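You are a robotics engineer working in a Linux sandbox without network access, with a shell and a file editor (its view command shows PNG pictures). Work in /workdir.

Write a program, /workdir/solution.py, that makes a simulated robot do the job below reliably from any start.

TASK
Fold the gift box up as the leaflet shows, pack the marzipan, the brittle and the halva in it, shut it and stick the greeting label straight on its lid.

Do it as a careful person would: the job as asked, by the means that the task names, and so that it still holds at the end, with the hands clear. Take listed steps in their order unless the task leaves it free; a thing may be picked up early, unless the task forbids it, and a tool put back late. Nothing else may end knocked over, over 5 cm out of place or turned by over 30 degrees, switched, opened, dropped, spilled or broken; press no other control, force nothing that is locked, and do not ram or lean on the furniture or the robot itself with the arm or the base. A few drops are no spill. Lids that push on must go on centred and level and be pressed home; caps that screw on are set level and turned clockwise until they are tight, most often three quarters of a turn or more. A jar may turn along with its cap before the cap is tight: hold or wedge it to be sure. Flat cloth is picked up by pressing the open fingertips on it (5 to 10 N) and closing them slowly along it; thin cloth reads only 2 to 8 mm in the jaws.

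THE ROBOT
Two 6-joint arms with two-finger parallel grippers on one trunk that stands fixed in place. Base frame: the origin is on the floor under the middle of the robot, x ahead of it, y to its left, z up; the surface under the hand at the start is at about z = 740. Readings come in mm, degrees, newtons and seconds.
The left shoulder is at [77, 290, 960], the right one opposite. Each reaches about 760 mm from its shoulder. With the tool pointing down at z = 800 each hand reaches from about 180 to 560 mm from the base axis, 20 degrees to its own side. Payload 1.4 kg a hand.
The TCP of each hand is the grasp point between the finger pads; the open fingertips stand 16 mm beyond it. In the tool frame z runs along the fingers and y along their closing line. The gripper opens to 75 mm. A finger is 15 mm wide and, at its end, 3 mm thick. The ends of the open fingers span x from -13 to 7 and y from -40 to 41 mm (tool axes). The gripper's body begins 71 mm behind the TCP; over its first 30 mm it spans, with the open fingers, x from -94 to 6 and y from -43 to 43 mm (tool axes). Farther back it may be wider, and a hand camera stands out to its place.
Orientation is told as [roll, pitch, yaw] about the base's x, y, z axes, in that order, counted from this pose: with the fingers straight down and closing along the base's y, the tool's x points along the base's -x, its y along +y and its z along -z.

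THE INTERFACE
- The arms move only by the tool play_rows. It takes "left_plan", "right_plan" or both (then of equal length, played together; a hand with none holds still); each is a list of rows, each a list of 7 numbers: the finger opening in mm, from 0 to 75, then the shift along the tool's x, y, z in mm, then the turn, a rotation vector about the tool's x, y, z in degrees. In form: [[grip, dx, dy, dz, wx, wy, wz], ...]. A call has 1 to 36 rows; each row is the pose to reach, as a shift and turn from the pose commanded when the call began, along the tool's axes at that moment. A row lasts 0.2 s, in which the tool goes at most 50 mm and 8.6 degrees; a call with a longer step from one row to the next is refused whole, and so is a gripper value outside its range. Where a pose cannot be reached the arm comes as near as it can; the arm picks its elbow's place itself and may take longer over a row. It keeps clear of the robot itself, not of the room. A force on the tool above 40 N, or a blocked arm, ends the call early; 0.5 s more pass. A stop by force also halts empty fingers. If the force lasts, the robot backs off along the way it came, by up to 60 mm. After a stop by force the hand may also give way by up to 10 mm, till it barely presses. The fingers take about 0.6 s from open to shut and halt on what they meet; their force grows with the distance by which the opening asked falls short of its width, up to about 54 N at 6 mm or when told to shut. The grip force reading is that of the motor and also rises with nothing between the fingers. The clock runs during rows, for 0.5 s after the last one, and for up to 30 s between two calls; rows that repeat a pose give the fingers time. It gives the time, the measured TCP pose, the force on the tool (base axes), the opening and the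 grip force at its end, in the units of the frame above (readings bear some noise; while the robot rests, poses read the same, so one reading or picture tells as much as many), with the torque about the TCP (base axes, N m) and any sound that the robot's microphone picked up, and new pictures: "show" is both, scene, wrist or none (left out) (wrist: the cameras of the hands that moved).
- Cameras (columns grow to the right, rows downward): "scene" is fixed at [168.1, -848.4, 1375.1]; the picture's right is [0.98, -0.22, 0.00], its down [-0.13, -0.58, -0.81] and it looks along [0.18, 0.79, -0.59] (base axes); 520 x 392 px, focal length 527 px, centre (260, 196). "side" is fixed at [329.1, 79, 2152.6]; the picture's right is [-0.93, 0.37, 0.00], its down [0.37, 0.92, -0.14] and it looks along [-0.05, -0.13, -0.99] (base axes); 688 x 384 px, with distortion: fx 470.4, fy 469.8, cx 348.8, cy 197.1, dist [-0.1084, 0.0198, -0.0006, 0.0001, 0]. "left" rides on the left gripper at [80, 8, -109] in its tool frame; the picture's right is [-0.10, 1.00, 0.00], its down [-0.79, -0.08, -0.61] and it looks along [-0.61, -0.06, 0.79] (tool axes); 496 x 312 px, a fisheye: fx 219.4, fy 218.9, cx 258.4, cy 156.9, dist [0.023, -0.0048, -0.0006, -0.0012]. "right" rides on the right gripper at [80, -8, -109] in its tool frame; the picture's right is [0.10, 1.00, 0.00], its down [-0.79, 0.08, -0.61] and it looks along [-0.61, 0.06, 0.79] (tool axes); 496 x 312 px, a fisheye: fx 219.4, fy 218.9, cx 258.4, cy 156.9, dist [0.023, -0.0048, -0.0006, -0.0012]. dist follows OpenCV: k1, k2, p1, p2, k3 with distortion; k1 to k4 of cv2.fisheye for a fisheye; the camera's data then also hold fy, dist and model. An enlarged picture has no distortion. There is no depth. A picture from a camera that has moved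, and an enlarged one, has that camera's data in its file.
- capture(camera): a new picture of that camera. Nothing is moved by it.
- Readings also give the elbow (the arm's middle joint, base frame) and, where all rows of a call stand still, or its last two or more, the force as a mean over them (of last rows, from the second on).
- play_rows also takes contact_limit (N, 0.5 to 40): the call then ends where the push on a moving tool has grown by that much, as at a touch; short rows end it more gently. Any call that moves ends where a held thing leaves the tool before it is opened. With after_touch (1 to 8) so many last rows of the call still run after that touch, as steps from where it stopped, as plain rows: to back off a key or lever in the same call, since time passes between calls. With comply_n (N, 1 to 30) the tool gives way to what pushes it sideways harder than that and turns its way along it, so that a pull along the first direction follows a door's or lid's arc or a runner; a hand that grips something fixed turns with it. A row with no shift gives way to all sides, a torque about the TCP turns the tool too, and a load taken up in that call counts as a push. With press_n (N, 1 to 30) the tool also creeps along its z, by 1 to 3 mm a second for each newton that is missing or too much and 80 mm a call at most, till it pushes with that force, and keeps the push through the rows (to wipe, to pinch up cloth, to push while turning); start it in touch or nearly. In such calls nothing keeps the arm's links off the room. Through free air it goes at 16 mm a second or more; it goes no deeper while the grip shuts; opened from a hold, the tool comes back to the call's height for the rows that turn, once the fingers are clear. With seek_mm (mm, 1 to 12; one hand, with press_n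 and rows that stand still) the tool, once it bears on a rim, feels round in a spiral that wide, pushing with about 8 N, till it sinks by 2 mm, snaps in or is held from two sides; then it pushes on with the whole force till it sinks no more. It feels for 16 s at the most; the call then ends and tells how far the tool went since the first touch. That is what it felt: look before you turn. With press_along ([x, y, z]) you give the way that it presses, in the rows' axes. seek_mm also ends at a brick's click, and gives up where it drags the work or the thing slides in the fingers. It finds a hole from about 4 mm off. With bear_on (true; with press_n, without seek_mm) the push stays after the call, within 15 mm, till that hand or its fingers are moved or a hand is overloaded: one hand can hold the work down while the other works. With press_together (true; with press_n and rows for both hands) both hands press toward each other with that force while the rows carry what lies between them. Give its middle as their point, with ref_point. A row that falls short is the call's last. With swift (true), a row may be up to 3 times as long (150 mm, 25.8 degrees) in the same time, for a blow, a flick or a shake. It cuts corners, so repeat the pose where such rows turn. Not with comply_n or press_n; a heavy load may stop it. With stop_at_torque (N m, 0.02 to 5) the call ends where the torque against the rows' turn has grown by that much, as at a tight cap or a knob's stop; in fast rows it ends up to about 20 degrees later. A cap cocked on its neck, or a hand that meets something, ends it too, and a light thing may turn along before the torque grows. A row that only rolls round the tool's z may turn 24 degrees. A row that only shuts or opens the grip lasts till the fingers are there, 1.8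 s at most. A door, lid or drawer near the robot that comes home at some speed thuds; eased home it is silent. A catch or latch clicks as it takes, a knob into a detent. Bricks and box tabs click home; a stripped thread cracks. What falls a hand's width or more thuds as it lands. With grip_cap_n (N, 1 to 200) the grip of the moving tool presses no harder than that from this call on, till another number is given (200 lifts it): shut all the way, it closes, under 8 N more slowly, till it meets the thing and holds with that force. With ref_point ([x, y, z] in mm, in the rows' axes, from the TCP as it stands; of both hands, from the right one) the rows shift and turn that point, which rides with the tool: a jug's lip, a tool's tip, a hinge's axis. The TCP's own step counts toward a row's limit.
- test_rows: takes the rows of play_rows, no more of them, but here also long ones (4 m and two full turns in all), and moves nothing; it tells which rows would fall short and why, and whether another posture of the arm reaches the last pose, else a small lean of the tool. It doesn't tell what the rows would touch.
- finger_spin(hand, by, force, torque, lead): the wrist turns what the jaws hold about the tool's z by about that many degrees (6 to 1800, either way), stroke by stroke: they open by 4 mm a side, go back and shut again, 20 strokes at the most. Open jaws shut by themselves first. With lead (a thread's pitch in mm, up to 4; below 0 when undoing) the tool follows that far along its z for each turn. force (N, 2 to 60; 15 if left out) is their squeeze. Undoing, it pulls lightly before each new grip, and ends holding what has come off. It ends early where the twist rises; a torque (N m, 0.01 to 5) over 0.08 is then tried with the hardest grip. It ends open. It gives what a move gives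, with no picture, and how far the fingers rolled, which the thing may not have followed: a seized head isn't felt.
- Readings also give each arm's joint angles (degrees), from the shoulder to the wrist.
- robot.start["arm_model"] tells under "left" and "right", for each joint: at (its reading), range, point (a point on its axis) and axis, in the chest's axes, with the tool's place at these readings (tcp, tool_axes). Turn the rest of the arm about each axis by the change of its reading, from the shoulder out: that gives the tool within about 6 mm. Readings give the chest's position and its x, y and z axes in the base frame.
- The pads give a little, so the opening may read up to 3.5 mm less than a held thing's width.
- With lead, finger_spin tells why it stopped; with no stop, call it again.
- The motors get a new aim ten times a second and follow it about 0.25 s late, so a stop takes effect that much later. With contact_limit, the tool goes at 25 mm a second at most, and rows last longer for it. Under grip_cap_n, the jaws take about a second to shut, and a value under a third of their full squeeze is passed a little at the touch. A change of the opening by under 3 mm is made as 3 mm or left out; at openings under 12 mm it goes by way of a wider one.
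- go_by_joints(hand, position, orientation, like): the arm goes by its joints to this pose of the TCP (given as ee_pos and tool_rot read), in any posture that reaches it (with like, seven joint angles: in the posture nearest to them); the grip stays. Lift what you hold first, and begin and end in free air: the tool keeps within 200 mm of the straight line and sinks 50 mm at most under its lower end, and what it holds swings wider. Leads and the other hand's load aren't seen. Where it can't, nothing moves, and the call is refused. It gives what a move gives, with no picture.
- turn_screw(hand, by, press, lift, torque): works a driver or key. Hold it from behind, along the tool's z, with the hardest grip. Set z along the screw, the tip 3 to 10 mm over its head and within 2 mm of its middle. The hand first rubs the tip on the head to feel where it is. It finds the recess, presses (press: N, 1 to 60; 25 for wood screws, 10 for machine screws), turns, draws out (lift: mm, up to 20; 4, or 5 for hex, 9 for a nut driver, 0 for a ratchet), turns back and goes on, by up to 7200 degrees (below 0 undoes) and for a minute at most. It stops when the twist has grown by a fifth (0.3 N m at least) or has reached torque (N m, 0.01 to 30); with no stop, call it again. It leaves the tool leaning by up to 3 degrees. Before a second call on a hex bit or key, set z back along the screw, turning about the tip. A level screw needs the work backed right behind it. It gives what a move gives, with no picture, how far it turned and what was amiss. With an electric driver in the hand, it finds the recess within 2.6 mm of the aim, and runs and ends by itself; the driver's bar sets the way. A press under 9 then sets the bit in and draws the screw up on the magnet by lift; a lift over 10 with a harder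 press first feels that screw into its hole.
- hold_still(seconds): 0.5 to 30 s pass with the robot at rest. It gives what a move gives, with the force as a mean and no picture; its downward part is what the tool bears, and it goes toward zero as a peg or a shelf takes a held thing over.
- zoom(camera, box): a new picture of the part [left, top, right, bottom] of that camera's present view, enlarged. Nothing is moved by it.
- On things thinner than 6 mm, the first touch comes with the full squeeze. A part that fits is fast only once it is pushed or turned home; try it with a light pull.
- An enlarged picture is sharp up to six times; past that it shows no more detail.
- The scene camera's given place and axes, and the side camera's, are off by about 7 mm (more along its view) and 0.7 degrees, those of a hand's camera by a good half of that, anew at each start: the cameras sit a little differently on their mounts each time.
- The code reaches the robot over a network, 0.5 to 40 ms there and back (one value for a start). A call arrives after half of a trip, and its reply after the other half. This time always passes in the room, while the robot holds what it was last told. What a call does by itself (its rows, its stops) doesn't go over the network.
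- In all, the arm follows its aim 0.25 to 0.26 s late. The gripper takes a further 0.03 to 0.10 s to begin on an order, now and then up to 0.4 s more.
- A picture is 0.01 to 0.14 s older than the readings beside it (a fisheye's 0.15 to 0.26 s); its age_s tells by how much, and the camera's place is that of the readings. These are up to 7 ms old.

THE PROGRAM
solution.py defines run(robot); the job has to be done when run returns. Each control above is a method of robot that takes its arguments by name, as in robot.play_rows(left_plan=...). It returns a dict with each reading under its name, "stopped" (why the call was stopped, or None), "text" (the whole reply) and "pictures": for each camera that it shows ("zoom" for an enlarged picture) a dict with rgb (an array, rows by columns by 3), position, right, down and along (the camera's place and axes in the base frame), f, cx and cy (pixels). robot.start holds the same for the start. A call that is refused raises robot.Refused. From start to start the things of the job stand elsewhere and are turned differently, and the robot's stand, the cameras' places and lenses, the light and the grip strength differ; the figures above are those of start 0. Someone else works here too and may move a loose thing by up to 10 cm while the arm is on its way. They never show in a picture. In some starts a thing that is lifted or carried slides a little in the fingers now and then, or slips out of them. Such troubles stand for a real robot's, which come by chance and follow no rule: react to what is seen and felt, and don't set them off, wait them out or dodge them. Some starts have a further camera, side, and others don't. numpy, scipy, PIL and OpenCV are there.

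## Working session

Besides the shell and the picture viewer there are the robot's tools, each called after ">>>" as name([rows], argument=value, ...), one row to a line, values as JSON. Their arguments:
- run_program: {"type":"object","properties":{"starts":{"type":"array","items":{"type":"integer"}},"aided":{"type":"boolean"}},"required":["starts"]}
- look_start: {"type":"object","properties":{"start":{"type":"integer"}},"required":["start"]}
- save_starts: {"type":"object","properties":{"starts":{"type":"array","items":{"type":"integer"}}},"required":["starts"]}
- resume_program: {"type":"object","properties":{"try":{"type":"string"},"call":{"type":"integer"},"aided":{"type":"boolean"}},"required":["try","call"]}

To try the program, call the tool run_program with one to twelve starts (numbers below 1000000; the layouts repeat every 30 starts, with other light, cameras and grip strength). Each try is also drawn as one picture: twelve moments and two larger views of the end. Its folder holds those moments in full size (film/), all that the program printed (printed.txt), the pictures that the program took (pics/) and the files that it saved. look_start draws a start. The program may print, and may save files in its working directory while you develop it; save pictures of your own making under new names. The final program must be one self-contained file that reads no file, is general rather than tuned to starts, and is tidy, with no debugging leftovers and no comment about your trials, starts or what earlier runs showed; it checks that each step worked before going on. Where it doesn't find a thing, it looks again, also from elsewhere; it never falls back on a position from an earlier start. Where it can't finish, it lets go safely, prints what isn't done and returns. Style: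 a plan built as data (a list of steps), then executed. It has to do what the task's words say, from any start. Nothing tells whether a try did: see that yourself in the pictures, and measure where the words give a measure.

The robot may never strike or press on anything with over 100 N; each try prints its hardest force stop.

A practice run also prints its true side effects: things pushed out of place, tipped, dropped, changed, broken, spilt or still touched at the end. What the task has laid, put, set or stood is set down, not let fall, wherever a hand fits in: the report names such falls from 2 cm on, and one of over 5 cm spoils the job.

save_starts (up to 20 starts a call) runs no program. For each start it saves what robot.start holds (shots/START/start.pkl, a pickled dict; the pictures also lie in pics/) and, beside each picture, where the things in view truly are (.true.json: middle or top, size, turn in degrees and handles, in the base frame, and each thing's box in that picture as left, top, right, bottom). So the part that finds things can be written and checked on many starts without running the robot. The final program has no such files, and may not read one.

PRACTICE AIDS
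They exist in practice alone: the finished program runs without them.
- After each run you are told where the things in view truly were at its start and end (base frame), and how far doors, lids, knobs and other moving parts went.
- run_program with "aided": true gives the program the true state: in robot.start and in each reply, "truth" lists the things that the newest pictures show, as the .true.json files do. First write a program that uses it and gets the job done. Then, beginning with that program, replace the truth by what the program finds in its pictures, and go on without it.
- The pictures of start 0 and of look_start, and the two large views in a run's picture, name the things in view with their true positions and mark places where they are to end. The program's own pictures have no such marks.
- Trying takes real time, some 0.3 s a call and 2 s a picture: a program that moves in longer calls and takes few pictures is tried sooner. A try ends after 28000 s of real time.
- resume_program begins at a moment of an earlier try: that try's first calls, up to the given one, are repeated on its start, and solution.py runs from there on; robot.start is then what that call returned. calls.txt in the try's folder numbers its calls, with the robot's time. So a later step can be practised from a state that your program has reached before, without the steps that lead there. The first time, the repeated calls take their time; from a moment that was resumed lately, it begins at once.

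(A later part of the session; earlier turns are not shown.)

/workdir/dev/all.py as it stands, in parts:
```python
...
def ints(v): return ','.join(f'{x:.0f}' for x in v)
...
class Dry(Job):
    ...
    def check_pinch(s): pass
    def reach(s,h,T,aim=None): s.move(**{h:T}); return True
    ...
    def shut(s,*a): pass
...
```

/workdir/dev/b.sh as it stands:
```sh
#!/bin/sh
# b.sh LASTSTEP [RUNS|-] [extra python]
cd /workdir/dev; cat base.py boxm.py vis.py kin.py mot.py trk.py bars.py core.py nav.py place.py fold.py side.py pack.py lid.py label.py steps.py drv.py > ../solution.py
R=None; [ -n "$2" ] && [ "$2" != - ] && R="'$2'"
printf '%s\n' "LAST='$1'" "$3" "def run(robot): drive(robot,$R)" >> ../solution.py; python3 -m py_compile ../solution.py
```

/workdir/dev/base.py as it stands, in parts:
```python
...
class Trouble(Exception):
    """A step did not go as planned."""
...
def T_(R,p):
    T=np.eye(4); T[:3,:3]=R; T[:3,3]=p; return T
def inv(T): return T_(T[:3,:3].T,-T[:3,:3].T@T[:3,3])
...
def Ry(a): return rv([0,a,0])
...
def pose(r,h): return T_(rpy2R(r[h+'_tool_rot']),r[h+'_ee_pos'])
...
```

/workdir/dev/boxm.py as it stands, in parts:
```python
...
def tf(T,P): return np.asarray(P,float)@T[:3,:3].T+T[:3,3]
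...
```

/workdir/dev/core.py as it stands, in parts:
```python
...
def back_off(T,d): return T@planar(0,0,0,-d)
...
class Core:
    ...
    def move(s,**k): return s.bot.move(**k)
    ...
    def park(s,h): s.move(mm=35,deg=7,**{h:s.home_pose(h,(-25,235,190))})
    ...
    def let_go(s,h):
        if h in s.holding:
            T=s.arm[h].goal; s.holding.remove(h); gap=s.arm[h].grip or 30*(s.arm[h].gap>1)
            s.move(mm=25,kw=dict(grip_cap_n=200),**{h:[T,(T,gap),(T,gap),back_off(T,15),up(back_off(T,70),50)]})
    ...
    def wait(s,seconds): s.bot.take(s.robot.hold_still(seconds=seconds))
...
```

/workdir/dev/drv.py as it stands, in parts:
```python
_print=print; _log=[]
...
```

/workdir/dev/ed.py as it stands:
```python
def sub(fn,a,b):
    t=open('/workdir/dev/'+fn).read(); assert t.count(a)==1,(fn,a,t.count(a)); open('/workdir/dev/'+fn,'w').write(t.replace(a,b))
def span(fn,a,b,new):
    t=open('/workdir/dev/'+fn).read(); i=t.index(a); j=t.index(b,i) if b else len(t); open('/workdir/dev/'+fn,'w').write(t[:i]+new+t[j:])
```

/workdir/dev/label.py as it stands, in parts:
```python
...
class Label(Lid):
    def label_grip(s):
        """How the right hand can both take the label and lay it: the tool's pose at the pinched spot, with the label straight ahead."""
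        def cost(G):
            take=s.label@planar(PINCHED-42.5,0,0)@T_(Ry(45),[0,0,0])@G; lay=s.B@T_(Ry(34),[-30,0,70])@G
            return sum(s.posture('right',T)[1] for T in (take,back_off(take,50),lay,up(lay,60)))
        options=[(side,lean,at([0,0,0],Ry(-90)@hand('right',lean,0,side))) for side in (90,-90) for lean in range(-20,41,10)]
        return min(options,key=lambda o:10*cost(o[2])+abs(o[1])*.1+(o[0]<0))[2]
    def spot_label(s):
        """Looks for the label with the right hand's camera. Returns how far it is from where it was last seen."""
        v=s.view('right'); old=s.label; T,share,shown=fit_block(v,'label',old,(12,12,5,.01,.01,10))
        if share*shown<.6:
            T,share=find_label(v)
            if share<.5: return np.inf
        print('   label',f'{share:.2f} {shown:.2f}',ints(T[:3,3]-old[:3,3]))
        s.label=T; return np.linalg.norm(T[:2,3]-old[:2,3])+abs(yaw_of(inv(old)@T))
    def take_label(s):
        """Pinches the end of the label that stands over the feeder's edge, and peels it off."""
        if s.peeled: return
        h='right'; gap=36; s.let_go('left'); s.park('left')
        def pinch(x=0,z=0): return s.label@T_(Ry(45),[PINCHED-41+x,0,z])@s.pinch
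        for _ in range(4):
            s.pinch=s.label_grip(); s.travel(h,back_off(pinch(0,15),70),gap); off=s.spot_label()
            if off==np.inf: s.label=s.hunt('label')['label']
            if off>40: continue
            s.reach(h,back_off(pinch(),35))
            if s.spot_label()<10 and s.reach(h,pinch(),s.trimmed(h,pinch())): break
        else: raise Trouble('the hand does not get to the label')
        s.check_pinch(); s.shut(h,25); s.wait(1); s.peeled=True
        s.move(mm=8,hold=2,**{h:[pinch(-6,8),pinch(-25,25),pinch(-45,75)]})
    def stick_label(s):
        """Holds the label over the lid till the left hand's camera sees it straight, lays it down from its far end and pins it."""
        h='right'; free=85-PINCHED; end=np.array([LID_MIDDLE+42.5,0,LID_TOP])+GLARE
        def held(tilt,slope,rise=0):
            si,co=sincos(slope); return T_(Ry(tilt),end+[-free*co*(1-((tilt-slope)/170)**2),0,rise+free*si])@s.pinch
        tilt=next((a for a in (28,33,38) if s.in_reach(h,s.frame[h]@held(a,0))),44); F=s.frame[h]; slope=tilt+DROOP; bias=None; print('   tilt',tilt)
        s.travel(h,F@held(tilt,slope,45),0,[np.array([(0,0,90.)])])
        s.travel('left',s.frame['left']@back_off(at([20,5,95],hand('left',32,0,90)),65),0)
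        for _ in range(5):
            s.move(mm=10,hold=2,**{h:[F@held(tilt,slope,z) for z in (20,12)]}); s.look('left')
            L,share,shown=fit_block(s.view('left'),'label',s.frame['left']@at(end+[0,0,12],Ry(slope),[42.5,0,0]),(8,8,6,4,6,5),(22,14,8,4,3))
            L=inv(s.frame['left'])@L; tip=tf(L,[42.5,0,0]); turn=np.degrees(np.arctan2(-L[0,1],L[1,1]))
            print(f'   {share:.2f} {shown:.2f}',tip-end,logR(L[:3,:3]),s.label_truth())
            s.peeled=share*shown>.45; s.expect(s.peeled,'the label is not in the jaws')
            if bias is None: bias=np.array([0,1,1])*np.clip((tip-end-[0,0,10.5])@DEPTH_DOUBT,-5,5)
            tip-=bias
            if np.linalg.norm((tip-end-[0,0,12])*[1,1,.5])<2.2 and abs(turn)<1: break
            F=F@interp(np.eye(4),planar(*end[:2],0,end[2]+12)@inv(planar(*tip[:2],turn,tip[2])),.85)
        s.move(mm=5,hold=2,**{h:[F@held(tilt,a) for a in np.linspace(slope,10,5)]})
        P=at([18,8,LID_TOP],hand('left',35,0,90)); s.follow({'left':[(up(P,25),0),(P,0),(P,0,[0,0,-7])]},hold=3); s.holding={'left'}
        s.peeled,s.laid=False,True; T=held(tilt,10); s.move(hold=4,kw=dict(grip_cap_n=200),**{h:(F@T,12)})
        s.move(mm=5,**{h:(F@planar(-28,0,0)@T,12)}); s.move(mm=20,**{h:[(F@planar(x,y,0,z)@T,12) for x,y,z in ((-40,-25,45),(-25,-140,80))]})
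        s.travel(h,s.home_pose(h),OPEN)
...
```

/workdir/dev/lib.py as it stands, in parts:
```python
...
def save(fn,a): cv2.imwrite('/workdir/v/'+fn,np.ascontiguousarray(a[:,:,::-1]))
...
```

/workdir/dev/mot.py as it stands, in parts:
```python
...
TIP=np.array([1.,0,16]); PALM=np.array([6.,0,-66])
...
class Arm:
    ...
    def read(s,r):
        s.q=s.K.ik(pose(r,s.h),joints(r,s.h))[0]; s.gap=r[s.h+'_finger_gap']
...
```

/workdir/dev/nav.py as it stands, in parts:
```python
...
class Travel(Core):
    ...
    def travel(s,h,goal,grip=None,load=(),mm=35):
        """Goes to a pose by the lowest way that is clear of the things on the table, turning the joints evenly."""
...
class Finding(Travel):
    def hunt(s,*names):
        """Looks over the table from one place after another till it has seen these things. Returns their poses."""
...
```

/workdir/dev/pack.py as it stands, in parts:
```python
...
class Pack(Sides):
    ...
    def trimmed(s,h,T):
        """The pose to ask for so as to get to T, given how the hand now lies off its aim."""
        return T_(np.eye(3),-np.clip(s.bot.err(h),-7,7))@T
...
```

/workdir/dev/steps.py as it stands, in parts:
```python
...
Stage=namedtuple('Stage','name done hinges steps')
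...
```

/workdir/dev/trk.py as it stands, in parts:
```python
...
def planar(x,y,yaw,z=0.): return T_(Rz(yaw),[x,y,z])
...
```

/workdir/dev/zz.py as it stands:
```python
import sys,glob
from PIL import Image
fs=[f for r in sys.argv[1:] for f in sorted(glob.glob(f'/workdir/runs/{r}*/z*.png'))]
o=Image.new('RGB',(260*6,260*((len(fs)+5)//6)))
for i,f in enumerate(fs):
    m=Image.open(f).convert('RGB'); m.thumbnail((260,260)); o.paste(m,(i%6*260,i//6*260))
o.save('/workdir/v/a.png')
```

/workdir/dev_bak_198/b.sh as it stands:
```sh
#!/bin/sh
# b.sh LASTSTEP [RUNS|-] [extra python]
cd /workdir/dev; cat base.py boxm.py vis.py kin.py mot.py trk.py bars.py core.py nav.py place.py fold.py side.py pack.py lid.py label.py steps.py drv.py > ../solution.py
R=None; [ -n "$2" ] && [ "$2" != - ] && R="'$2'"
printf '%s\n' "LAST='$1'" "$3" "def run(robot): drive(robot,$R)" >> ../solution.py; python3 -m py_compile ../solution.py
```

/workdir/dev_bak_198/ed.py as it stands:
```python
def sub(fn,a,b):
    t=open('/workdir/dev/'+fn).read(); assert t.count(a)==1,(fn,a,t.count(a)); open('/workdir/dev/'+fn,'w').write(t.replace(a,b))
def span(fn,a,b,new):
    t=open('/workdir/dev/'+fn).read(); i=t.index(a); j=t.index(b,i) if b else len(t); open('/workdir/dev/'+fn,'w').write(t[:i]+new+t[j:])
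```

View /workdir/v/a.png

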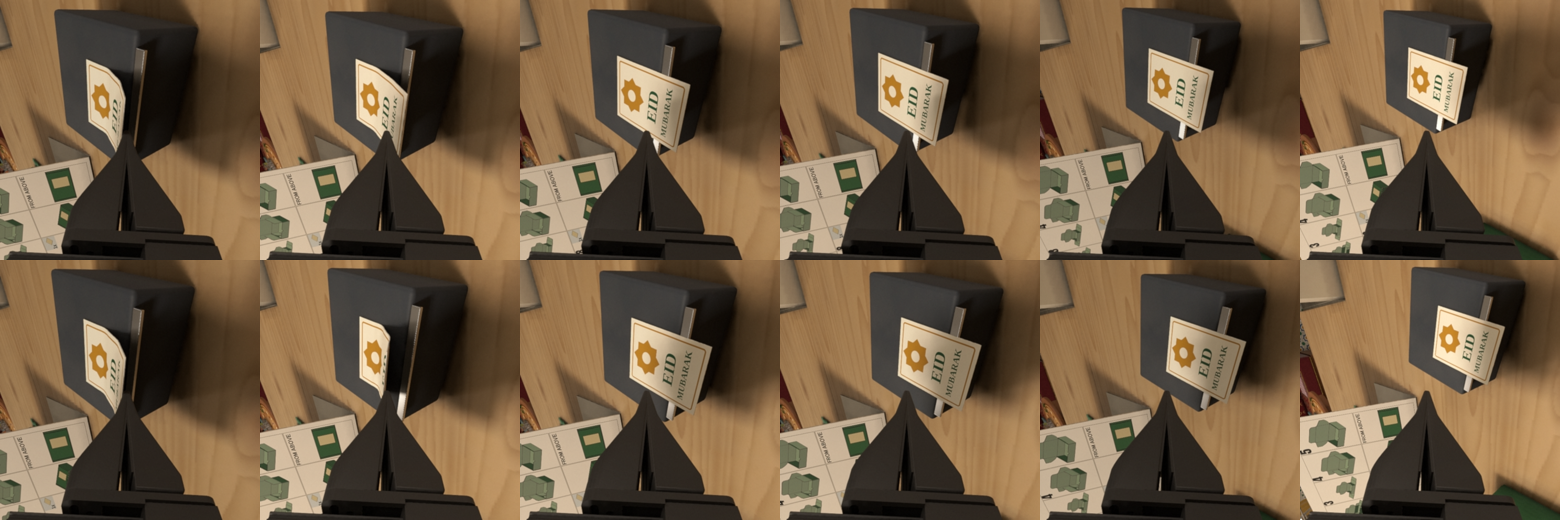

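```bash
cd /workdir; sed -n 1,33p dev/drv.py | cut -c1-240; sed -n 43,110p dev/drv.py | cut -c1-260; sed -n 20,52p dev/pack.py | cut -c1-240
```

```text
_print=print; _log=[]
def print(*a,**k):
    if LOUD: _print(*a,**k)
    with open('log.txt','a') as f: _print(*a,**k,file=f)
LOUD=0
def ints(v): return ','.join(f'{x:.0f}' for x in v)
SHORT={'front wall':'front','back wall':'back','lid':'lid','tuck flap':'tuck'}
for s_,n_ in (('left','L'),('right','R')):
    SHORT.update({s_+' outer wall':'outer'+n_,s_+' wall top':'top'+n_,s_+' inner wall':'inner'+n_,s_+' front ear':'earF'+n_,s_+' back ear':'earB'+n_,s_+' lid wing':'wing'+n_})
class Rec:
    def __init__(s,robot,n):
        s._r=robot; s.start=robot.start; s.Refused=robot.Refused; s.n=n; s.things={}; s.fresh={}; s.eat(robot.start)
    def eat(s,r):
        for t in r.get('truth',[]):
            s.things[t['name']]=t
            if 'now' in t and t['name'][9:] in SHORT: s.fresh[SHORT[t['name'][9:]]]=t['now']
    def __getattr__(s,n):
        def f(**k):
            if n=='play_rows': s.fresh={}
            r=getattr(s._r,n)(**k); s.n+=1; s.eat(r)
            if 'heard' in r: print('   HEARD',s.n,r['heard'])
            return r
        return f
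class Dev(Job):
    def check_things(s):
        T=s.robot.things
        for n,P in {**s.sweets,'greeting label':s.label}.items():
            if n in T: print('   ',n[:4],ints([*(P[:2,3]-T[n]['centre'][:2]),(yaw_of(P)-T[n]['yaw']+45)%90-45]),end='')
        print()
    def rel(s,name,turn=0):
        t=s.robot.things.get(name)
        if not t: return ''
        D=inv(s.true_B())@planar(*t['centre'][:2],t['yaw']+turn,t['centre'][2]); return ints([*D[:3,3],yaw_of(D),t['tilt']])
        lid=s.robot.things.get('gift box lid')
        if s.ang['lid']>84 and lid and lid['now']>84: return planar(*lid['centre'][:2],np.degrees(np.arctan2(lid['axis'][0],-lid['axis'][1])),CARD_Z)@planar(-LID_MIDDLE,0,0)
        return planar(*t['centre'][:2],t['yaw']+90,CARD_Z)
    def seen(s,hs,f):
        r=s.robot; D=inv(s.true_B())@f.B if r.things else np.eye(4); bad=[f'{n}={f.ang[n]:.0f}({a:.0f})' for n,a in r.fresh.items() if abs(a-f.ang[n])>(25 if n[:3] in ('top','inn') else 7)]
        if bad or not f.sound() or f.share<.66 or np.linalg.norm(D[:2,3])>20 or VERBOSE:
            print(f'  look#{len(s.log)}',''.join(h[0] for h in hs),f.count,f'{f.share:.2f} d{ints([*D[:2,3],yaw_of(D)])}',*bad,*[ints(e[:3]) for e in f.errors if VERBOSE])
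        s.log.append(dict(step=s.step,views=[(v.p,v.C,v.pivot,v.error) for v in f.views],hs=hs,hands={h:(a.pose(),a.gap) for h,a in s.arm.items()},B0=s.B,ang0=dict(s.ang),B=f.B,ang=dict(f.ang),shifts=f.shifts,true=dict(r.fresh),trueB=s.true_B() if r.things els
    def peek(s,name='',cam='scene',size=210,at=(10,0,60)):
        p=s.cams.get(cam) or s.robot.capture(camera=cam)['pictures'][cam]; s.cams[cam]=p
        if cam in H: p=s.robot.capture(camera=cam)['pictures'][cam]; s.cams.pop(cam)
        m=tf(s.B,at) if cam not in H else tf(pose(s.bot.r,cam),TIP); u=project(p,m); w=size*p['f']/np.linalg.norm(m-p['position']); hh,ww=p['rgb'].shape[:2]
        r=s.robot.zoom(camera=cam,box=[int(v) for v in (max(0,u[0]-w),max(0,u[1]-w*.7),min(ww,u[0]+w),min(hh,u[1]+w*.7))])
        s.peeks.append((f'{s.step} {name}',r['pictures']['zoom']['rgb']))
    def state(s,names=None): return ' '.join(f'{n}={a:.0f}' for n,a in s.ang.items() if abs(a)>9 and n not in s.robot.fresh and names is None).upper()+' '+ ' '.join(f'{n}={a:.{0 if names is None else 1}f}' for n,a in sorted(s.robot.fresh.items()) if (abs(a)>4 
    def follow(s,ways,**k):
        n=max(map(len,ways.values()))
        if not TRACE or n<=TRACE[0] or not s.step.startswith(TSTEP): return super().follow(ways,**k)
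        for i in range(0,n,TRACE[0]):
            r=super().follow({h:w[i:i+TRACE[0]] or w[-1:] for h,w in ways.items()},**k); [s.robot.capture(camera=c) for c in list(s.cams)+list(ways)]
            print('   ',i,ints([*s.true_B()[:2,3],yaw_of(s.true_B()),s.robot.things['gift box']['tilt']]),s.state(TRACE[1:]).split('  ')[-1],*[f'{ints(tf(inv(s.frame[h])@s.arm[h].pose(),TIP))} e{ints(s.frame[h][:3,:3].T@s.bot.err(h))}' for h in ways],*[f'F{int
            if TPEEK: s.peek(str(i),**TPEEK)
        return r
    def wait(s,seconds):
        super().wait(seconds)
        if PEEK and seconds>=PEEK: s.peek('wait',**WPEEK); [s.robot.capture(camera=c) for c in WCAM]; [s.robot.capture(camera=c) for c in s.cams]; print('   held',ints([*s.true_B()[:2,3],yaw_of(s.true_B())]) if s.robot.things else '',s.state(WATCH),*[f'e{ints(
    def attempt(s,stage,steps):
        s.stage=stage.name; s.index=len(stage.steps)-len(steps); super().attempt(stage,steps)
    def perform(s,name,*args):
        s.count+=1; s.index+=1; s.step=f'{s.count}{name}'
        if name=='recover':
            s.troubles.append(f'{s.last}@{s.robot.n}'); s.index=99; s.peek('trouble'); [s.view(h) for h in H]
            if len(s.troubles)>MAXT: raise Finished
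        s.last=s.step; super().perform(name,*args); t=s.robot.things.get('gift box')
        print(s.count,name,*[a for a in args if isinstance(a,str)],'@',s.robot.n,ints([*t['centre'][:2],t['yaw']+90,t['tilt']]) if t else '',s.state())
        d={k:v for k,v in s.__dict__.items() if k not in ('robot','bot','arm','log','peeks','views')}
        pickle.dump({**d,'n':s.robot.n,'things':s.robot.things,'carrying':s.bot.carrying,'heard':s.bot.heard,'arm':{h:a.__dict__|{'K':a.K.__dict__} for h,a in s.arm.items()}},open(f'state{s.count}.pkl','wb'))
        if ' '.join([name,*map(str,args)]).startswith(LAST): raise Finished
class Finished(Exception): pass
def drive(robot,resume=None):
    """resume: (run, number of the last step done)"""
    if resume:
        import glob
        def off(f):
            a=pickle.load(open(f,'rb'))['arm']; return sum(np.abs(a[h]['q']-joints(robot.start,h)).sum() for h in H)
        f=STATE or min((f for r in resume.split(',') for f in glob.glob(f'/workdir/runs/{r}*/state*.pkl')),key=lambda f:(round(off(f),1),-int(f.split('state')[-1][:-4])))
        if off(f)>2 and not STATE: _print('NO STATE',f,off(f)); return
        d=pickle.load(open(f,'rb')); s=Dev.__new__(Dev); s.robot=Rec(robot,d.pop('n')); s.robot.things=d.pop('things')
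        s.bot=Bot.__new__(Bot); s.bot.robot=s.robot; s.bot.r=robot.start; s.bot.heard=d.pop('heard'); s.bot.carrying=d.pop('carrying') or {}; s.arm=s.bot.arm={}
        for h,v in d.pop('arm').items():
            a=s.arm[h]=Arm.__new__(Arm); a.__dict__.update(v); a.K=Kin.__new__(Kin); a.K.__dict__.update(v['K'])
        s.peeled=s.laid=False; s.__dict__.update(d); s.ang.update(FIX); s.__dict__.update(SET)
    else: s=Dev(Rec(robot,0)); s.cams={c:p for c,p in robot.start['pictures'].items() if c not in H}; s.count=-1
    open('log.txt','w').close(); s.log=[]; s.peeks=[]; s.views=[]; s.troubles=[]; trail=[]; play=s.bot.play; plan=build_plan()
    def logged(ways,*a,**k):
        trail.extend((s.step,h,s.B,w[0],w[1],dict(s.ang),s.frame[h],s.robot.n,[(ways[g][min(i,len(ways[g])-1)][:2] if g in ways else (a.goal,a.grip)) for g,a in s.arm.items() if g!=h][0]) for h,v in ways.items() for i,w in enumerate(v)); return play(ways,*a,**
    s.bot.play=logged
    try:
        if STATE:
            s.bot.take(robot.start); s.bot.halted(); s.holding=set(); s.robot.eat(robot.start); s.robot.capture(camera='scene'); s.shift_box(s.true_B())
            for h,a in s.arm.items(): a.goal=a.pose(); a.grip=min(75,a.gap); a.F=np.zeros(3); s.bot.resync(h)
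            s.recover({})
        elif resume:
            stage=next(t for t in plan if t.name==s.stage); s.attempt(stage,stage.steps[s.index:])
        left=s.work(plan); _print('GIVEUP '+left[0].name if left else 'DONE',s.robot.n,'label',s.label_truth(),*[s.rel(n) for n in SWEETS],s.troubles)
    except Finished: _print('END',s.step,s.robot.n,s.troubles)
    except Exception as e: print('GIVEUP',s.step,e); _print('GIVEUP',s.step,s.robot.n,e,s.troubles); s.peek('trouble'); [s.view(h) for h in H]
    finally: pickle.dump((s.log,s.peeks),open('log.pkl','wb')); pickle.dump(s.views,open('views.pkl','wb')); pickle.dump(trail,open('trail.pkl','wb'))
    def finger_room(s,name,turn,width):
        """How far from a sweet's two sides the fingers may come down without meeting its neighbours."""
        x,y,_=tf(inv(s.sweets[name]@planar(0,0,turn)),np.vstack([(np.full(3,1e4))]+[rectangle(T,*SIZE[n][:2]) for n,T in s.sweets.items() if n!=name])).T
        return np.array([np.clip(((side*y)[(np.abs(x)<34)&(side*y>0)].min(initial=99)-width/2-6)/2,1,14) for side in (1,-1)])
    def sweet_grip(s,name):
        """The best way for the left hand to take a sweet, in the sweet's frame; the width between the jaws; their opening; and whether it can be packed so."""
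        options=[]; size=SIZE[name]; place=s.sweets[name]
        for turn,pitch in product((0,180,90,270)[:4 if size[0]<OPEN-12 else 2],(-32,-22,-42,-10,2,14)):
            width=size[turn%180==0]; room=np.minimum(s.finger_room(name,turn,width),(OPEN-width)/2)
            for lean in (0,-7,7,-13,13):
                G=planar(0,0,turn)@at([-4,(room[0]-room[1])/2,3.5+abs(lean)*.25],hand('left',lean,pitch)); T=place@G; fit=turn%180==0 and pitch<-20
                strain=s.strain('left',T,up(T,60))+2*max(0,min(165-tf(T,CAMERA)[0],440-tf(T,CAMERA)[1]))+1.5*max(0,48-s.posture('left',T)[0][2])
                cost=1.5*abs(lean)+abs(pitch+32)*.4+strain+3*max(0,25-s.room([up(T,40)],60)[0])+25*(not fit)+turn%180/6+12*max(0,5-room.min())
                options.append((cost,len(options),G,width,width+room.sum(),fit))
                if strain<1: break
        return min(options)[2:]
    def shut(s,h,force):
        """Closes the jaws with no more than this force, and waits till they have come to rest."""
        s.move(hold=2,kw=dict(grip_cap_n=force),**{h:(s.arm[h].goal,0)})
        for _ in range(8):
            gap=s.arm[h].gap; s.bot.take(s.robot.hold_still(seconds=.5))
            if gap-s.arm[h].gap<.4: break
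    def trimmed(s,h,T):
        """The pose to ask for so as to get to T, given how the hand now lies off its aim."""
        return T_(np.eye(3),-np.clip(s.bot.err(h),-7,7))@T
    def reach(s,h,T,aim=None):
        """Goes to a pose by way of this aim, and again if the hand comes to rest too far from it. Returns whether it got there."""
        for goal in (T if aim is None else aim,T,T):
            s.move(mm=10 if aim is None else 4,hold=2,**{h:goal}); miss=tf(s.arm[h].pose(),TIP)-tf(T,TIP); print('   reach',ints(miss))
            if np.linalg.norm(miss)<(9 if aim is None else 6): return True
        return np.linalg.norm(miss)<9
    def grasp(s,name):
        """Takes a sweet up from where it lies. Returns whether it can be packed as it is held."""
```

```bash
cd /workdir; python3 - <<'E'
exec(open('/workdir/dev/ed.py').read())
span('label.py','    def take_label(s):','    def stick_label(s):','''    def take_label(s):
        """Lifts the end of the label that stands over the feeder's edge on the lower finger, pinches it and peels the label off."""
        if s.peeled: return
        h='right'; gap=44; s.let_go('left'); s.park('left')
        def tips(x,z): return s.label@T_(Ry(45),[x,0,z])@s.pinch
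        for _ in range(4):
            s.pinch=s.label_grip(); s.travel(h,back_off(tips(-30,15),70),gap); off=s.spot_label()
            if off==np.inf: s.label=s.hunt('label')['label']
            if off>40: continue
            s.reach(h,back_off(tips(-19,-3),42))
            if s.spot_label()<10 and s.reach(h,tips(-19,-3),s.trimmed(h,tips(-19,-3))): break
        else: raise Trouble('the hand does not get to the label')
        s.check_pinch(); s.move(mm=5,hold=2,**{h:(s.trimmed(h,tips(-25,13)),26)}); s.shut(h,25); s.wait(1); s.peeled=True
        s.move(mm=8,hold=2,**{h:[tips(-29,26),tips(-48,48),tips(-75,80)]})
''')
E
cat > dev/x_label.py <<'E'
MAXT=1; PEEK=0
_bp=build_plan
def build_plan(): return _bp()[:2]+[Stage('lab',lambda j:0,{},[('take_label',),('endx',)])]
_sl=Label.spot_label; _sh=Pack.shut
def snap(s,n):
    from PIL import Image
    r=s.robot.zoom(camera='right',box=[170,60,350,210]); Image.fromarray(r['pictures']['zoom']['rgb']).save(f'z{n}.png')
def sl(s):
    off=_sl(s); k=int(abs(s.robot.start['right_ee_pos'][0])*10)%4; s.inj=[(3,-3),(-3,3),(3,3),(-3,-3)][k]; s.label=s.label@planar(s.inj[0],0,0,s.inj[1]); return off
def sh(s,*a): snap(s,0); _sh(s,*a); snap(s,1)
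def endx(s):
    snap(s,2); t=s.robot.things['greeting label']; _print(s.inj,'label in tool',ints(tf(inv(s.arm['right'].pose()),t['centre'])-TIP),'tilt',t['tilt'],*[l.strip()[:28] for l in open('log.txt') if 'pinch' in l])
Label.spot_label=sl; Pack.shut=sh; Label.endx=endx
E
dev/b.sh endx - "$(cat dev/x_label.py)"
```

```text
(no output)
```

>>> run_program(starts=[97,108,114,113,105,92], aided=true)

```text
start 97: the program ran to its end; ended at 54 s after 43 calls; force stops 0; side effects: eid label is still touched; picture: runs/202_start97/film.png
truly, at the start (base frame, mm): gift box middle [317.0, -31.0, 741.0], turned -97.0 degrees; marzipan middle [570.0, 432.0, 757.0], turned 165.0 degrees; gift box inside top [321.0, -31.0, 743.0], turned -97.0 degrees; brittle middle [555.0, 351.0, 756.0], turned 169.0 degrees; halva middle [539.0, 271.0, 757.0], turned 173.0 degrees; greeting label middle [469.0, -362.0, 815.0], turned -106.0 degrees; gift box right outer wall middle [301.0, -160.0, 741.0], turned to 0.0 degrees (shut 90.0, open 0.0); gift box back wall middle [410.0, -43.0, 741.0], turned to -0.0 degrees (shut 90.0, open 0.0); gift box right back ear middle [393.0, -164.0, 741.0], turned to 0.0 degrees (shut 90.0, open 0.0); gift box front wall middle [225.0, -19.0, 741.0], turned to 0.0 degrees (shut 90.0, open 0.0); gift box right wall top middle [296.0, -194.0, 741.0], turned to 0.0 degrees (shut 90.0, open 0.0); gift box right front ear middle [211.0, -140.0, 741.0], turned to -0.0 degrees (shut 90.0, open 0.0); gift box right inner wall middle [292.0, -228.0, 741.0], turned to 0.0 degrees (shut 90.0, open 0.0); gift box left outer wall middle [334.0, 98.0, 741.0], turned to 0.0 degrees (shut 90.0, open 0.0); gift box lid middle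 [500.0, -55.0, 741.0], turned to -0.0 degrees (shut 90.0, open 0.0); gift box right lid wing middle [487.0, -164.0, 741.0], turned to 0.0 degrees (shut 90.0, open 0.0)
truly, at the end (base frame, mm): gift box middle [317.0, -31.0, 741.0], turned -97.0 degrees; marzipan middle [570.0, 432.0, 757.0], turned 165.0 degrees; gift box inside top [321.0, -31.0, 743.0], turned -97.0 degrees; brittle middle [555.0, 351.0, 756.0], turned 169.0 degrees; halva middle [539.0, 271.0, 757.0], turned 173.0 degrees; greeting label middle [419.0, -346.0, 873.0], turned -106.0 degrees; label feeder middle [508.0, -373.0, 777.0], turned -106.0 degrees; gift box left inner wall middle [343.0, 167.0, 741.0], turned to 0.0 degrees (shut 90.0, open 0.0); gift box left wall top middle [339.0, 133.0, 741.0], turned to 0.0 degrees (shut 90.0, open 0.0); gift box right inner wall middle [292.0, -228.0, 741.0], turned to 0.0 degrees (shut 90.0, open 0.0); gift box left outer wall middle [334.0, 98.0, 741.0], turned to 0.0 degrees (shut 90.0, open 0.0); gift box right wall top middle [296.0, -194.0, 741.0], turned to 0.0 degrees (shut 90.0, open 0.0); gift box left front ear middle [242.0, 102.0, 741.0], turned to -0.0 degrees (shut 90.0, open 0.0); gift box right back ear middle [393.0, -164.0, 741.0], turned to 0.0 degrees (shut 90.0, open 0.0); gift box right outer wall middle [301.0, -160.0, 741.0], turned to 0.0 degrees (shut 90.0, open 0.0); gift box left back ear middle [424.0, 79.0, 741.0], turned to 0.0 degrees (shut 90.0, open 0.0)
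truly, parts that move: gift box right outer wall turns from 90 (shut) to 0 (open) degrees: 0 at the start, 0 to 0 on the way, 0 at the end; gift box back wall turns from 90 (shut) to 0 (open) degrees: -0 at the start, -0 to -0 on the way, -0 at the end; gift box right back ear turns from 90 (shut) to 0 (open) degrees: 0 at the start, 0 to 0 on the way, 0 at the end; gift box front wall turns from 90 (shut) to 0 (open) degrees: 0 at the start, 0 to 0 on the way, 0 at the end; gift box right wall top turns from 90 (shut) to 0 (open) degrees: 0 at the start, 0 to 0 on the way, 0 at the end; gift box right front ear turns from 90 (shut) to 0 (open) degrees: -0 at the start, -0 to -0 on the way, -0 at the end; gift box right inner wall turns from 90 (shut) to 0 (open) degrees: 0 at the start, 0 to 0 on the way, 0 at the end; gift box left outer wall turns from 90 (shut) to 0 (open) degrees: 0 at the start, 0 to 0 on the way, 0 at the end
(3, 3) label in tool -7,5,36 tilt 48 pinch 0.91 0.74 -16,1,3 [  4
END 4endx 43 []

start 108: the program ran to its end; ended at 52 s after 41 calls; force stops 0; side effects: eid label is still touched; picture: runs/202_start108/film.png
truly, at the start (base frame, mm): gift box middle [345.0, -86.0, 741.0], turned -72.0 degrees; marzipan middle [502.0, 339.0, 757.0], turned 96.0 degrees; gift box inside top [348.0, -84.0, 743.0], turned -72.0 degrees; brittle middle [421.0, 325.0, 756.0], turned 100.0 degrees; halva middle [340.0, 312.0, 757.0], turned 104.0 degrees; greeting label middle [434.0, -405.0, 815.0], turned -100.0 degrees; gift box left inner wall middle [282.0, 103.0, 741.0], turned to 0.0 degrees (shut 90.0, open 0.0); gift box left wall top middle [293.0, 71.0, 741.0], turned to 0.0 degrees (shut 90.0, open 0.0);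 gift box left back ear middle [393.0, 59.0, 741.0], turned to 0.0 degrees (shut 90.0, open 0.0); sweets board middle [421.0, 325.0, 744.0], turned 100.0 degrees; gift box left outer wall middle [304.0, 38.0, 741.0], turned to 0.0 degrees (shut 90.0, open 0.0); gift box front wall middle [256.0, -115.0, 741.0], turned to 0.0 degrees (shut 90.0, open 0.0); gift box left lid wing middle [486.0, 77.0, 741.0], turned to 0.0 degrees (shut 90.0, open 0.0); gift box left front ear middle [219.0, 2.0, 741.0], turned to -0.0 degrees (shut 90.0, open 0.0); gift box right front ear middle [296.0, -231.0, 741.0], turned to -0.0 degrees (shut 90.0, open 0.0); gift box right outer wall middle [385.0, -209.0, 741.0], turned to 0.0 degrees (shut 90.0, open 0.0)
truly, at the end (base frame, mm): gift box middle [345.0, -86.0, 741.0], turned -72.0 degrees; marzipan middle [502.0, 339.0, 757.0], turned 96.0 degrees; gift box inside top [348.0, -84.0, 743.0], turned -72.0 degrees; brittle middle [421.0, 325.0, 756.0], turned 100.0 degrees; halva middle [340.0, 312.0, 757.0], turned 104.0 degrees; greeting label middle [379.0, -395.0, 872.0], turned -99.0 degrees; label feeder middle [474.0, -412.0, 777.0], turned -100.0 degrees; gift box left inner wall middle [282.0, 103.0, 741.0], turned to 0.0 degrees (shut 90.0, open 0.0); gift box right inner wall middle [407.0, -275.0, 741.0], turned to 0.0 degrees (shut 90.0, open 0.0); gift box left wall top middle [293.0, 71.0, 741.0], turned to 0.0 degrees (shut 90.0, open 0.0); gift box right wall top middle [396.0, -242.0, 741.0], turned to 0.0 degrees (shut 90.0, open 0.0); gift box left outer wall middle [304.0, 38.0, 741.0], turned to 0.0 degrees (shut 90.0, open 0.0); gift box right front ear middle [296.0, -231.0, 741.0], turned to -0.0 degrees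 (shut 90.0, open 0.0); gift box right outer wall middle [385.0, -209.0, 741.0], turned to 0.0 degrees (shut 90.0, open 0.0); gift box left back ear middle [393.0, 59.0, 741.0], turned to 0.0 degrees (shut 90.0, open 0.0); gift box left front ear middle [219.0, 2.0, 741.0], turned to -0.0 degrees (shut 90.0, open 0.0)
truly, parts that move: gift box left inner wall turns from 90 (shut) to 0 (open) degrees: 0 at the start, 0 to 0 on the way, 0 at the end; gift box left wall top turns from 90 (shut) to 0 (open) degrees: 0 at the start, 0 to 0 on the way, 0 at the end; gift box left back ear turns from 90 (shut) to 0 (open) degrees: 0 at the start, 0 to 0 on the way, 0 at the end; gift box left outer wall turns from 90 (shut) to 0 (open) degrees: 0 at the start, 0 to 0 on the way, 0 at the end; gift box front wall turns from 90 (shut) to 0 (open) degrees: 0 at the start, 0 to 0 on the way, 0 at the end; gift box left lid wing turns from 90 (shut) to 0 (open) degrees: 0 at the start, 0 to 0 on the way, 0 at the end; gift box left front ear turns from 90 (shut) to 0 (open) degrees: -0 at the start, -0 to -0 on the way, -0 at the end; gift box right front ear turns from 90 (shut) to 0 (open) degrees: -0 at the start, -0 to -0 on the way, -0 at the end
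(-3, -3) label in tool -8,-6,46 tilt 49 pinch 0.87 0.75 -18,1,-0 [-1
END 4endx 41 []

start 114: the program ran to its end; ended at 53 s after 44 calls; force stops 1, the hardest at 40 N; side effects: eid label is still touched; picture: runs/202_start114/film.png
truly, at the start (base frame, mm): gift box middle [348.0, -42.0, 741.0], turned -106.0 degrees; marzipan middle [378.0, 258.0, 757.0], turned 26.0 degrees; gift box inside top [352.0, -43.0, 743.0], turned -106.0 degrees; brittle middle [337.0, 328.0, 756.0], turned 30.0 degrees; halva middle [296.0, 399.0, 757.0], turned 34.0 degrees; greeting label middle [483.0, -408.0, 815.0], turned -76.0 degrees; gift box right outer wall middle [313.0, -167.0, 741.0], turned to 0.0 degrees (shut 90.0, open 0.0); gift box front wall middle [258.0, -17.0, 741.0], turned to 0.0 degrees (shut 90.0, open 0.0); gift box right front ear middle [226.0, -135.0, 741.0], turned to -0.0 degrees (shut 90.0, open 0.0); gift box right wall top middle [303.0, -201.0, 741.0], turned to 0.0 degrees (shut 90.0, open 0.0); gift box back wall middle [437.0, -67.0, 741.0], turned to -0.0 degrees (shut 90.0, open 0.0); gift box right back ear middle [403.0, -185.0, 741.0], turned to 0.0 degrees (shut 90.0, open 0.0); gift box left front ear middle [292.0, 100.0, 741.0], turned to -0.0 degrees (shut 90.0, open 0.0); gift box right inner wall middle [294.0, -234.0, 741.0], turned to 0.0 degrees (shut 90.0, open 0.0); gift box left inner wall middle [401.0, 150.0, 741.0], turned to 0.0 degrees (shut 90.0, open 0.0); gift box left wall top middle [392.0, 117.0, 741.0], turned to 0.0 degrees (shut 90.0, open 0.0)
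truly, at the end (base frame, mm): gift box middle [348.0, -42.0, 741.0], turned -106.0 degrees; marzipan middle [378.0, 258.0, 757.0], turned 26.0 degrees; gift box inside top [352.0, -43.0, 743.0], turned -106.0 degrees; brittle middle [337.0, 328.0, 756.0], turned 30.0 degrees; halva middle [296.0, 399.0, 757.0], turned 34.0 degrees; greeting label middle [440.0, -420.0, 882.0], turned -77.0 degrees; label feeder middle [522.0, -398.0, 777.0], turned -74.0 degrees; gift box left inner wall middle [401.0, 150.0, 741.0], turned to 0.0 degrees (shut 90.0, open 0.0); gift box left wall top middle [392.0, 117.0, 741.0], turned to 0.0 degrees (shut 90.0, open 0.0); gift box left outer wall middle [383.0, 83.0, 741.0], turned to 0.0 degrees (shut 90.0, open 0.0); gift box left front ear middle [292.0, 100.0, 741.0], turned to -0.0 degrees (shut 90.0, open 0.0); sweets board middle [337.0, 328.0, 744.0], turned 30.0 degrees; gift box left back ear middle [469.0, 51.0, 741.0], turned to 0.0 degrees (shut 90.0, open 0.0); gift box right inner wall middle [294.0, -234.0, 741.0], turned to 0.0 degrees (shut 90.0, open 0.0); gift box right back ear middle [403.0, -185.0, 741.0], turned to 0.0 degrees (shut 90.0, open 0.0); gift box right wall top middle [303.0, -201.0, 741.0], turned to 0.0 degrees (shut 90.0, open 0.0)
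truly, parts that move: gift box right outer wall turns from 90 (shut) to 0 (open) degrees: 0 at the start, 0 to 0 on the way, 0 at the end; gift box front wall turns from 90 (shut) to 0 (open) degrees: 0 at the start, 0 to 0 on the way, 0 at the end; gift box right front ear turns from 90 (shut) to 0 (open) degrees: -0 at the start, -0 to -0 on the way, -0 at the end; gift box right wall top turns from 90 (shut) to 0 (open) degrees: 0 at the start, 0 to 0 on the way, 0 at the end; gift box back wall turns from 90 (shut) to 0 (open) degrees: -0 at the start, -0 to -0 on the way, -0 at the end; gift box right back ear turns from 90 (shut) to 0 (open) degrees: 0 at the start, 0 to 0 on the way, 0 at the end; gift box left front ear turns from 90 (shut) to 0 (open) degrees: -0 at the start, -0 to -0 on the way, -0 at the end; gift box right inner wall turns from 90 (shut) to 0 (open) degrees: 0 at the start, 0 to 0 on the way, 0 at the end
(3, 3) label in tool -1,1,39 tilt 48 pinch 0.92 0.71 -17,-0,2 [ -
END 4endx 44 []

start 113: the program ran to its end; ended at 58 s after 46 calls; force stops 0; side effects: eid label is still touched; picture: runs/202_start113/film.png
truly, at the start (base frame, mm): gift box middle [450.0, -157.0, 741.0], turned -101.0 degrees; marzipan middle [431.0, 278.0, 757.0], turned -125.0 degrees; gift box inside top [454.0, -157.0, 743.0], turned -101.0 degrees; brittle middle [502.0, 236.0, 756.0], turned -121.0 degrees; halva middle [572.0, 194.0, 757.0], turned -117.0 degrees; greeting label middle [526.0, -475.0, 815.0], turned -83.0 degrees; gift box front wall middle [359.0, -139.0, 741.0], turned to 0.0 degrees (shut 90.0, open 0.0); gift box right front ear middle [337.0, -259.0, 741.0], turned to -0.0 degrees (shut 90.0,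 open 0.0); gift box right outer wall middle [426.0, -284.0, 741.0], turned to 0.0 degrees (shut 90.0, open 0.0); gift box right wall top middle [419.0, -318.0, 741.0], turned to 0.0 degrees (shut 90.0, open 0.0); gift box right inner wall middle [412.0, -352.0, 741.0], turned to 0.0 degrees (shut 90.0, open 0.0); gift box left front ear middle [384.0, -19.0, 741.0], turned to -0.0 degrees (shut 90.0, open 0.0); gift box back wall middle [542.0, -174.0, 741.0], turned to -0.0 degrees (shut 90.0, open 0.0); gift box right back ear middle [517.0, -294.0, 741.0], turned to 0.0 degrees (shut 90.0, open 0.0); gift box left outer wall middle [475.0, -29.0, 741.0], turned to 0.0 degrees (shut 90.0, open 0.0); gift box left wall top middle [482.0, 5.0, 741.0], turned to 0.0 degrees (shut 90.0, open 0.0)
truly, at the end (base frame, mm): gift box middle [450.0, -157.0, 741.0], turned -101.0 degrees; marzipan middle [431.0, 278.0, 757.0], turned -125.0 degrees; gift box inside top [454.0, -157.0, 743.0], turned -101.0 degrees; brittle middle [502.0, 236.0, 756.0], turned -121.0 degrees; halva middle [572.0, 194.0, 757.0], turned -117.0 degrees; greeting label middle [469.0, -484.0, 878.0], turned -83.0 degrees; label feeder middle [566.0, -470.0, 777.0], turned -83.0 degrees; gift box right inner wall middle [412.0, -352.0, 741.0], turned to 0.0 degrees (shut 90.0, open 0.0); gift box left inner wall middle [489.0, 39.0, 741.0], turned to 0.0 degrees (shut 90.0, open 0.0); gift box left wall top middle [482.0, 5.0, 741.0], turned to 0.0 degrees (shut 90.0, open 0.0); gift box right wall top middle [419.0, -318.0, 741.0], turned to 0.0 degrees (shut 90.0, open 0.0); gift box left outer wall middle [475.0, -29.0, 741.0], turned to 0.0 degrees (shut 90.0, open 0.0); gift box left front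 ear middle [384.0, -19.0, 741.0], turned to -0.0 degrees (shut 90.0, open 0.0); sweets board middle [502.0, 236.0, 744.0], turned -121.0 degrees; gift box right outer wall middle [426.0, -284.0, 741.0], turned to 0.0 degrees (shut 90.0, open 0.0); gift box right back ear middle [517.0, -294.0, 741.0], turned to 0.0 degrees (shut 90.0, open 0.0)
truly, parts that move: gift box front wall turns from 90 (shut) to 0 (open) degrees: 0 at the start, 0 to 0 on the way, 0 at the end; gift box right front ear turns from 90 (shut) to 0 (open) degrees: -0 at the start, -0 to -0 on the way, -0 at the end; gift box right outer wall turns from 90 (shut) to 0 (open) degrees: 0 at the start, 0 to 0 on the way, 0 at the end; gift box right wall top turns from 90 (shut) to 0 (open) degrees: 0 at the start, 0 to 0 on the way, 0 at the end; gift box right inner wall turns from 90 (shut) to 0 (open) degrees: 0 at the start, 0 to 0 on the way, 0 at the end; gift box left front ear turns from 90 (shut) to 0 (open) degrees: -0 at the start, -0 to -0 on the way, -0 at the end; gift box back wall turns from 90 (shut) to 0 (open) degrees: -0 at the start, -0 to -0 on the way, -0 at the end; gift box right back ear turns from 90 (shut) to 0 (open) degrees: 0 at the start, 0 to 0 on the way, 0 at the end
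(3, -3) label in tool 5,5,20 tilt 49 pinch 0.88 0.71 -16,-1,-4 [ 
END 4endx 46 []

start 105: the program ran to its end; ended at 50 s after 41 calls; force stops 0; side effects: none; picture: runs/202_start105/film.png
truly, at the start (base frame, mm): gift box middle [315.0, -141.0, 741.0], turned -86.0 degrees; marzipan middle [399.0, 208.0, 757.0], turned 31.0 degrees; gift box inside top [319.0, -141.0, 743.0], turned -86.0 degrees; brittle middle [352.0, 276.0, 756.0], turned 35.0 degrees; halva middle [305.0, 343.0, 757.0], turned 39.0 degrees; greeting label middle [422.0, -417.0, 815.0], turned -112.0 degrees; gift box back wall middle [408.0, -135.0, 741.0], turned to -0.0 degrees (shut 90.0, open 0.0); gift box right outer wall middle [324.0, -271.0, 741.0], turned to 0.0 degrees (shut 90.0, open 0.0); gift box right back ear middle [415.0, -257.0, 741.0], turned to 0.0 degrees (shut 90.0, open 0.0); gift box left inner wall middle [301.0, 57.0, 741.0], turned to 0.0 degrees (shut 90.0, open 0.0); gift box right wall top middle [326.0, -306.0, 741.0], turned to 0.0 degrees (shut 90.0, open 0.0); gift box front wall middle [222.0, -148.0, 741.0], turned to 0.0 degrees (shut 90.0, open 0.0); gift box left wall top middle [304.0, 23.0, 741.0], turned to 0.0 degrees (shut 90.0, open 0.0); gift box right front ear middle [232.0, -270.0, 741.0], turned to -0.0 degrees (shut 90.0, open 0.0); gift box lid middle [499.0, -129.0, 741.0], turned to -0.0 degrees (shut 90.0, open 0.0); gift box right inner wall middle [328.0, -340.0, 741.0], turned to 0.0 degrees (shut 90.0, open 0.0)
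truly, at the end (base frame, mm): gift box middle [315.0, -141.0, 741.0], turned -86.0 degrees; marzipan middle [399.0, 208.0, 757.0], turned 31.0 degrees; gift box inside top [319.0, -141.0, 743.0], turned -86.0 degrees; brittle middle [352.0, 276.0, 756.0], turned 35.0 degrees; halva middle [305.0, 343.0, 757.0], turned 39.0 degrees; greeting label middle [422.0, -417.0, 815.0], turned -112.0 degrees; gift box right inner wall middle [328.0, -340.0, 741.0], turned to 0.0 degrees (shut 90.0, open 0.0); gift box right wall top middle [326.0, -306.0, 741.0], turned to 0.0 degrees (shut 90.0, open 0.0); label feeder middle [459.0, -432.0, 777.0], turned -112.0 degrees; gift box right outer wall middle [324.0, -271.0, 741.0], turned to 0.0 degrees (shut 90.0, open 0.0); gift box left inner wall middle [301.0, 57.0, 741.0], turned to 0.0 degrees (shut 90.0, open 0.0); gift box left wall top middle [304.0, 23.0, 741.0], turned to 0.0 degrees (shut 90.0, open 0.0); gift box right back ear middle [415.0, -257.0, 741.0], turned to 0.0 degrees (shut 90.0, open 0.0); gift box right front ear middle [232.0, -270.0, 741.0], turned to -0.0 degrees (shut 90.0, open 0.0); gift box left outer wall middle [306.0, -12.0, 741.0], turned to 0.0 degrees (shut 90.0, open 0.0); gift box left front ear middle [215.0, -25.0, 741.0], turned to -0.0 degrees (shut 90.0, open 0.0)
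truly, parts that move: gift box back wall turns from 90 (shut) to 0 (open) degrees: -0 at the start, -0 to -0 on the way, -0 at the end; gift box right outer wall turns from 90 (shut) to 0 (open) degrees: 0 at the start, 0 to 0 on the way, 0 at the end; gift box right back ear turns from 90 (shut) to 0 (open) degrees: 0 at the start, 0 to 0 on the way, 0 at the end; gift box left inner wall turns from 90 (shut) to 0 (open) degrees: 0 at the start, 0 to 0 on the way, 0 at the end; gift box right wall top turns from 90 (shut) to 0 (open) degrees: 0 at the start, 0 to 0 on the way, 0 at the end; gift box front wall turns from 90 (shut) to 0 (open) degrees: 0 at the start, 0 to 0 on the way, 0 at the end; gift box left wall top turns from 90 (shut) to 0 (open) degrees: 0 at the start, 0 to 0 on the way, 0 at the end; gift box right front ear turns from 90 (shut) to 0 (open) degrees: -0 at the start, -0 to -0 on the way, -0 at the end
(3, -3) label in tool -9,-1,113 tilt 0 pinch 0.83 0.74 -16,-0,-4 [ 
END 4endx 41 []

start 92: the program ran to its end; ended at 54 s after 43 calls; force stops 0; side effects: eid label is still touched; picture: runs/202_start92/film.png
truly, at the start (base frame, mm): gift box middle [274.0, 2.0, 741.0], turned -118.0 degrees; marzipan middle [409.0, 416.0, 757.0], turned -167.0 degrees; gift box inside top [278.0, 1.0, 743.0], turned -118.0 degrees; brittle middle [433.0, 338.0, 756.0], turned -163.0 degrees; halva middle [457.0, 259.0, 757.0], turned -159.0 degrees; greeting label middle [330.0, -393.0, 815.0], turned -87.0 degrees; gift box front wall middle [192.0, 46.0, 741.0], turned to 0.0 degrees (shut 90.0, open 0.0); gift box back wall middle [357.0, -41.0, 741.0], turned to -0.0 degrees (shut 90.0, open 0.0); gift box left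 inner wall middle [367.0, 179.0, 741.0], turned to 0.0 degrees (shut 90.0, open 0.0); gift box right outer wall middle [214.0, -113.0, 741.0], turned to 0.0 degrees (shut 90.0, open 0.0); gift box left wall top middle [351.0, 148.0, 741.0], turned to 0.0 degrees (shut 90.0, open 0.0); gift box left front ear middle [250.0, 153.0, 741.0], turned to -0.0 degrees (shut 90.0, open 0.0); gift box right front ear middle [136.0, -63.0, 741.0], turned to -0.0 degrees (shut 90.0, open 0.0); gift box right back ear middle [298.0, -149.0, 741.0], turned to 0.0 degrees (shut 90.0, open 0.0); gift box left outer wall middle [335.0, 118.0, 741.0], turned to 0.0 degrees (shut 90.0, open 0.0); gift box right wall top middle [197.0, -143.0, 741.0], turned to 0.0 degrees (shut 90.0, open 0.0)
truly, at the end (base frame, mm): gift box middle [274.0, 2.0, 741.0], turned -118.0 degrees; marzipan middle [409.0, 416.0, 757.0], turned -167.0 degrees; gift box inside top [278.0, 1.0, 743.0], turned -118.0 degrees; brittle middle [433.0, 338.0, 756.0], turned -163.0 degrees; halva middle [457.0, 259.0, 757.0], turned -159.0 degrees; greeting label middle [273.0, -403.0, 879.0], turned -92.0 degrees; label feeder middle [371.0, -391.0, 777.0], turned -87.0 degrees; gift box left inner wall middle [367.0, 179.0, 741.0], turned to 0.0 degrees (shut 90.0, open 0.0); gift box left wall top middle [351.0, 148.0, 741.0], turned to 0.0 degrees (shut 90.0, open 0.0); gift box left outer wall middle [335.0, 118.0, 741.0], turned to 0.0 degrees (shut 90.0, open 0.0); sweets board middle [433.0, 338.0, 744.0], turned -163.0 degrees; gift box left front ear middle [250.0, 153.0, 741.0], turned to -0.0 degrees (shut 90.0, open 0.0); gift box left back ear middle [412.0, 68.0, 741.0], turned to 0.0 degrees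 (shut 90.0, open 0.0); gift box right inner wall middle [181.0, -174.0, 741.0], turned to 0.0 degrees (shut 90.0, open 0.0); gift box right back ear middle [298.0, -149.0, 741.0], turned to 0.0 degrees (shut 90.0, open 0.0); gift box right lid wing middle [387.0, -182.0, 741.0], turned to 0.0 degrees (shut 90.0, open 0.0)
truly, parts that move: gift box front wall turns from 90 (shut) to 0 (open) degrees: 0 at the start, 0 to 0 on the way, 0 at the end; gift box back wall turns from 90 (shut) to 0 (open) degrees: -0 at the start, -0 to -0 on the way, -0 at the end; gift box left inner wall turns from 90 (shut) to 0 (open) degrees: 0 at the start, 0 to 0 on the way, 0 at the end; gift box right outer wall turns from 90 (shut) to 0 (open) degrees: 0 at the start, 0 to 0 on the way, 0 at the end; gift box left wall top turns from 90 (shut) to 0 (open) degrees: 0 at the start, 0 to 0 on the way, 0 at the end; gift box left front ear turns from 90 (shut) to 0 (open) degrees: -0 at the start, -0 to -0 on the way, -0 at the end; gift box right front ear turns from 90 (shut) to 0 (open) degrees: -0 at the start, -0 to -0 on the way, -0 at the end; gift box right back ear turns from 90 (shut) to 0 (open) degrees: 0 at the start, 0 to 0 on the way, 0 at the end
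(3, -3) label in tool 1,9,14 tilt 49 pinch 0.90 0.69 -15,-1,-4 [ 
END 4endx 43 []
```

```bash
cd /workdir; python3 dev/zz.py 202_; grep -h edge runs/202_*/log.txt
```

```text
   edge 178
   edge 209
   edge 308
   edge 207
   edge 84
   edge 213
```

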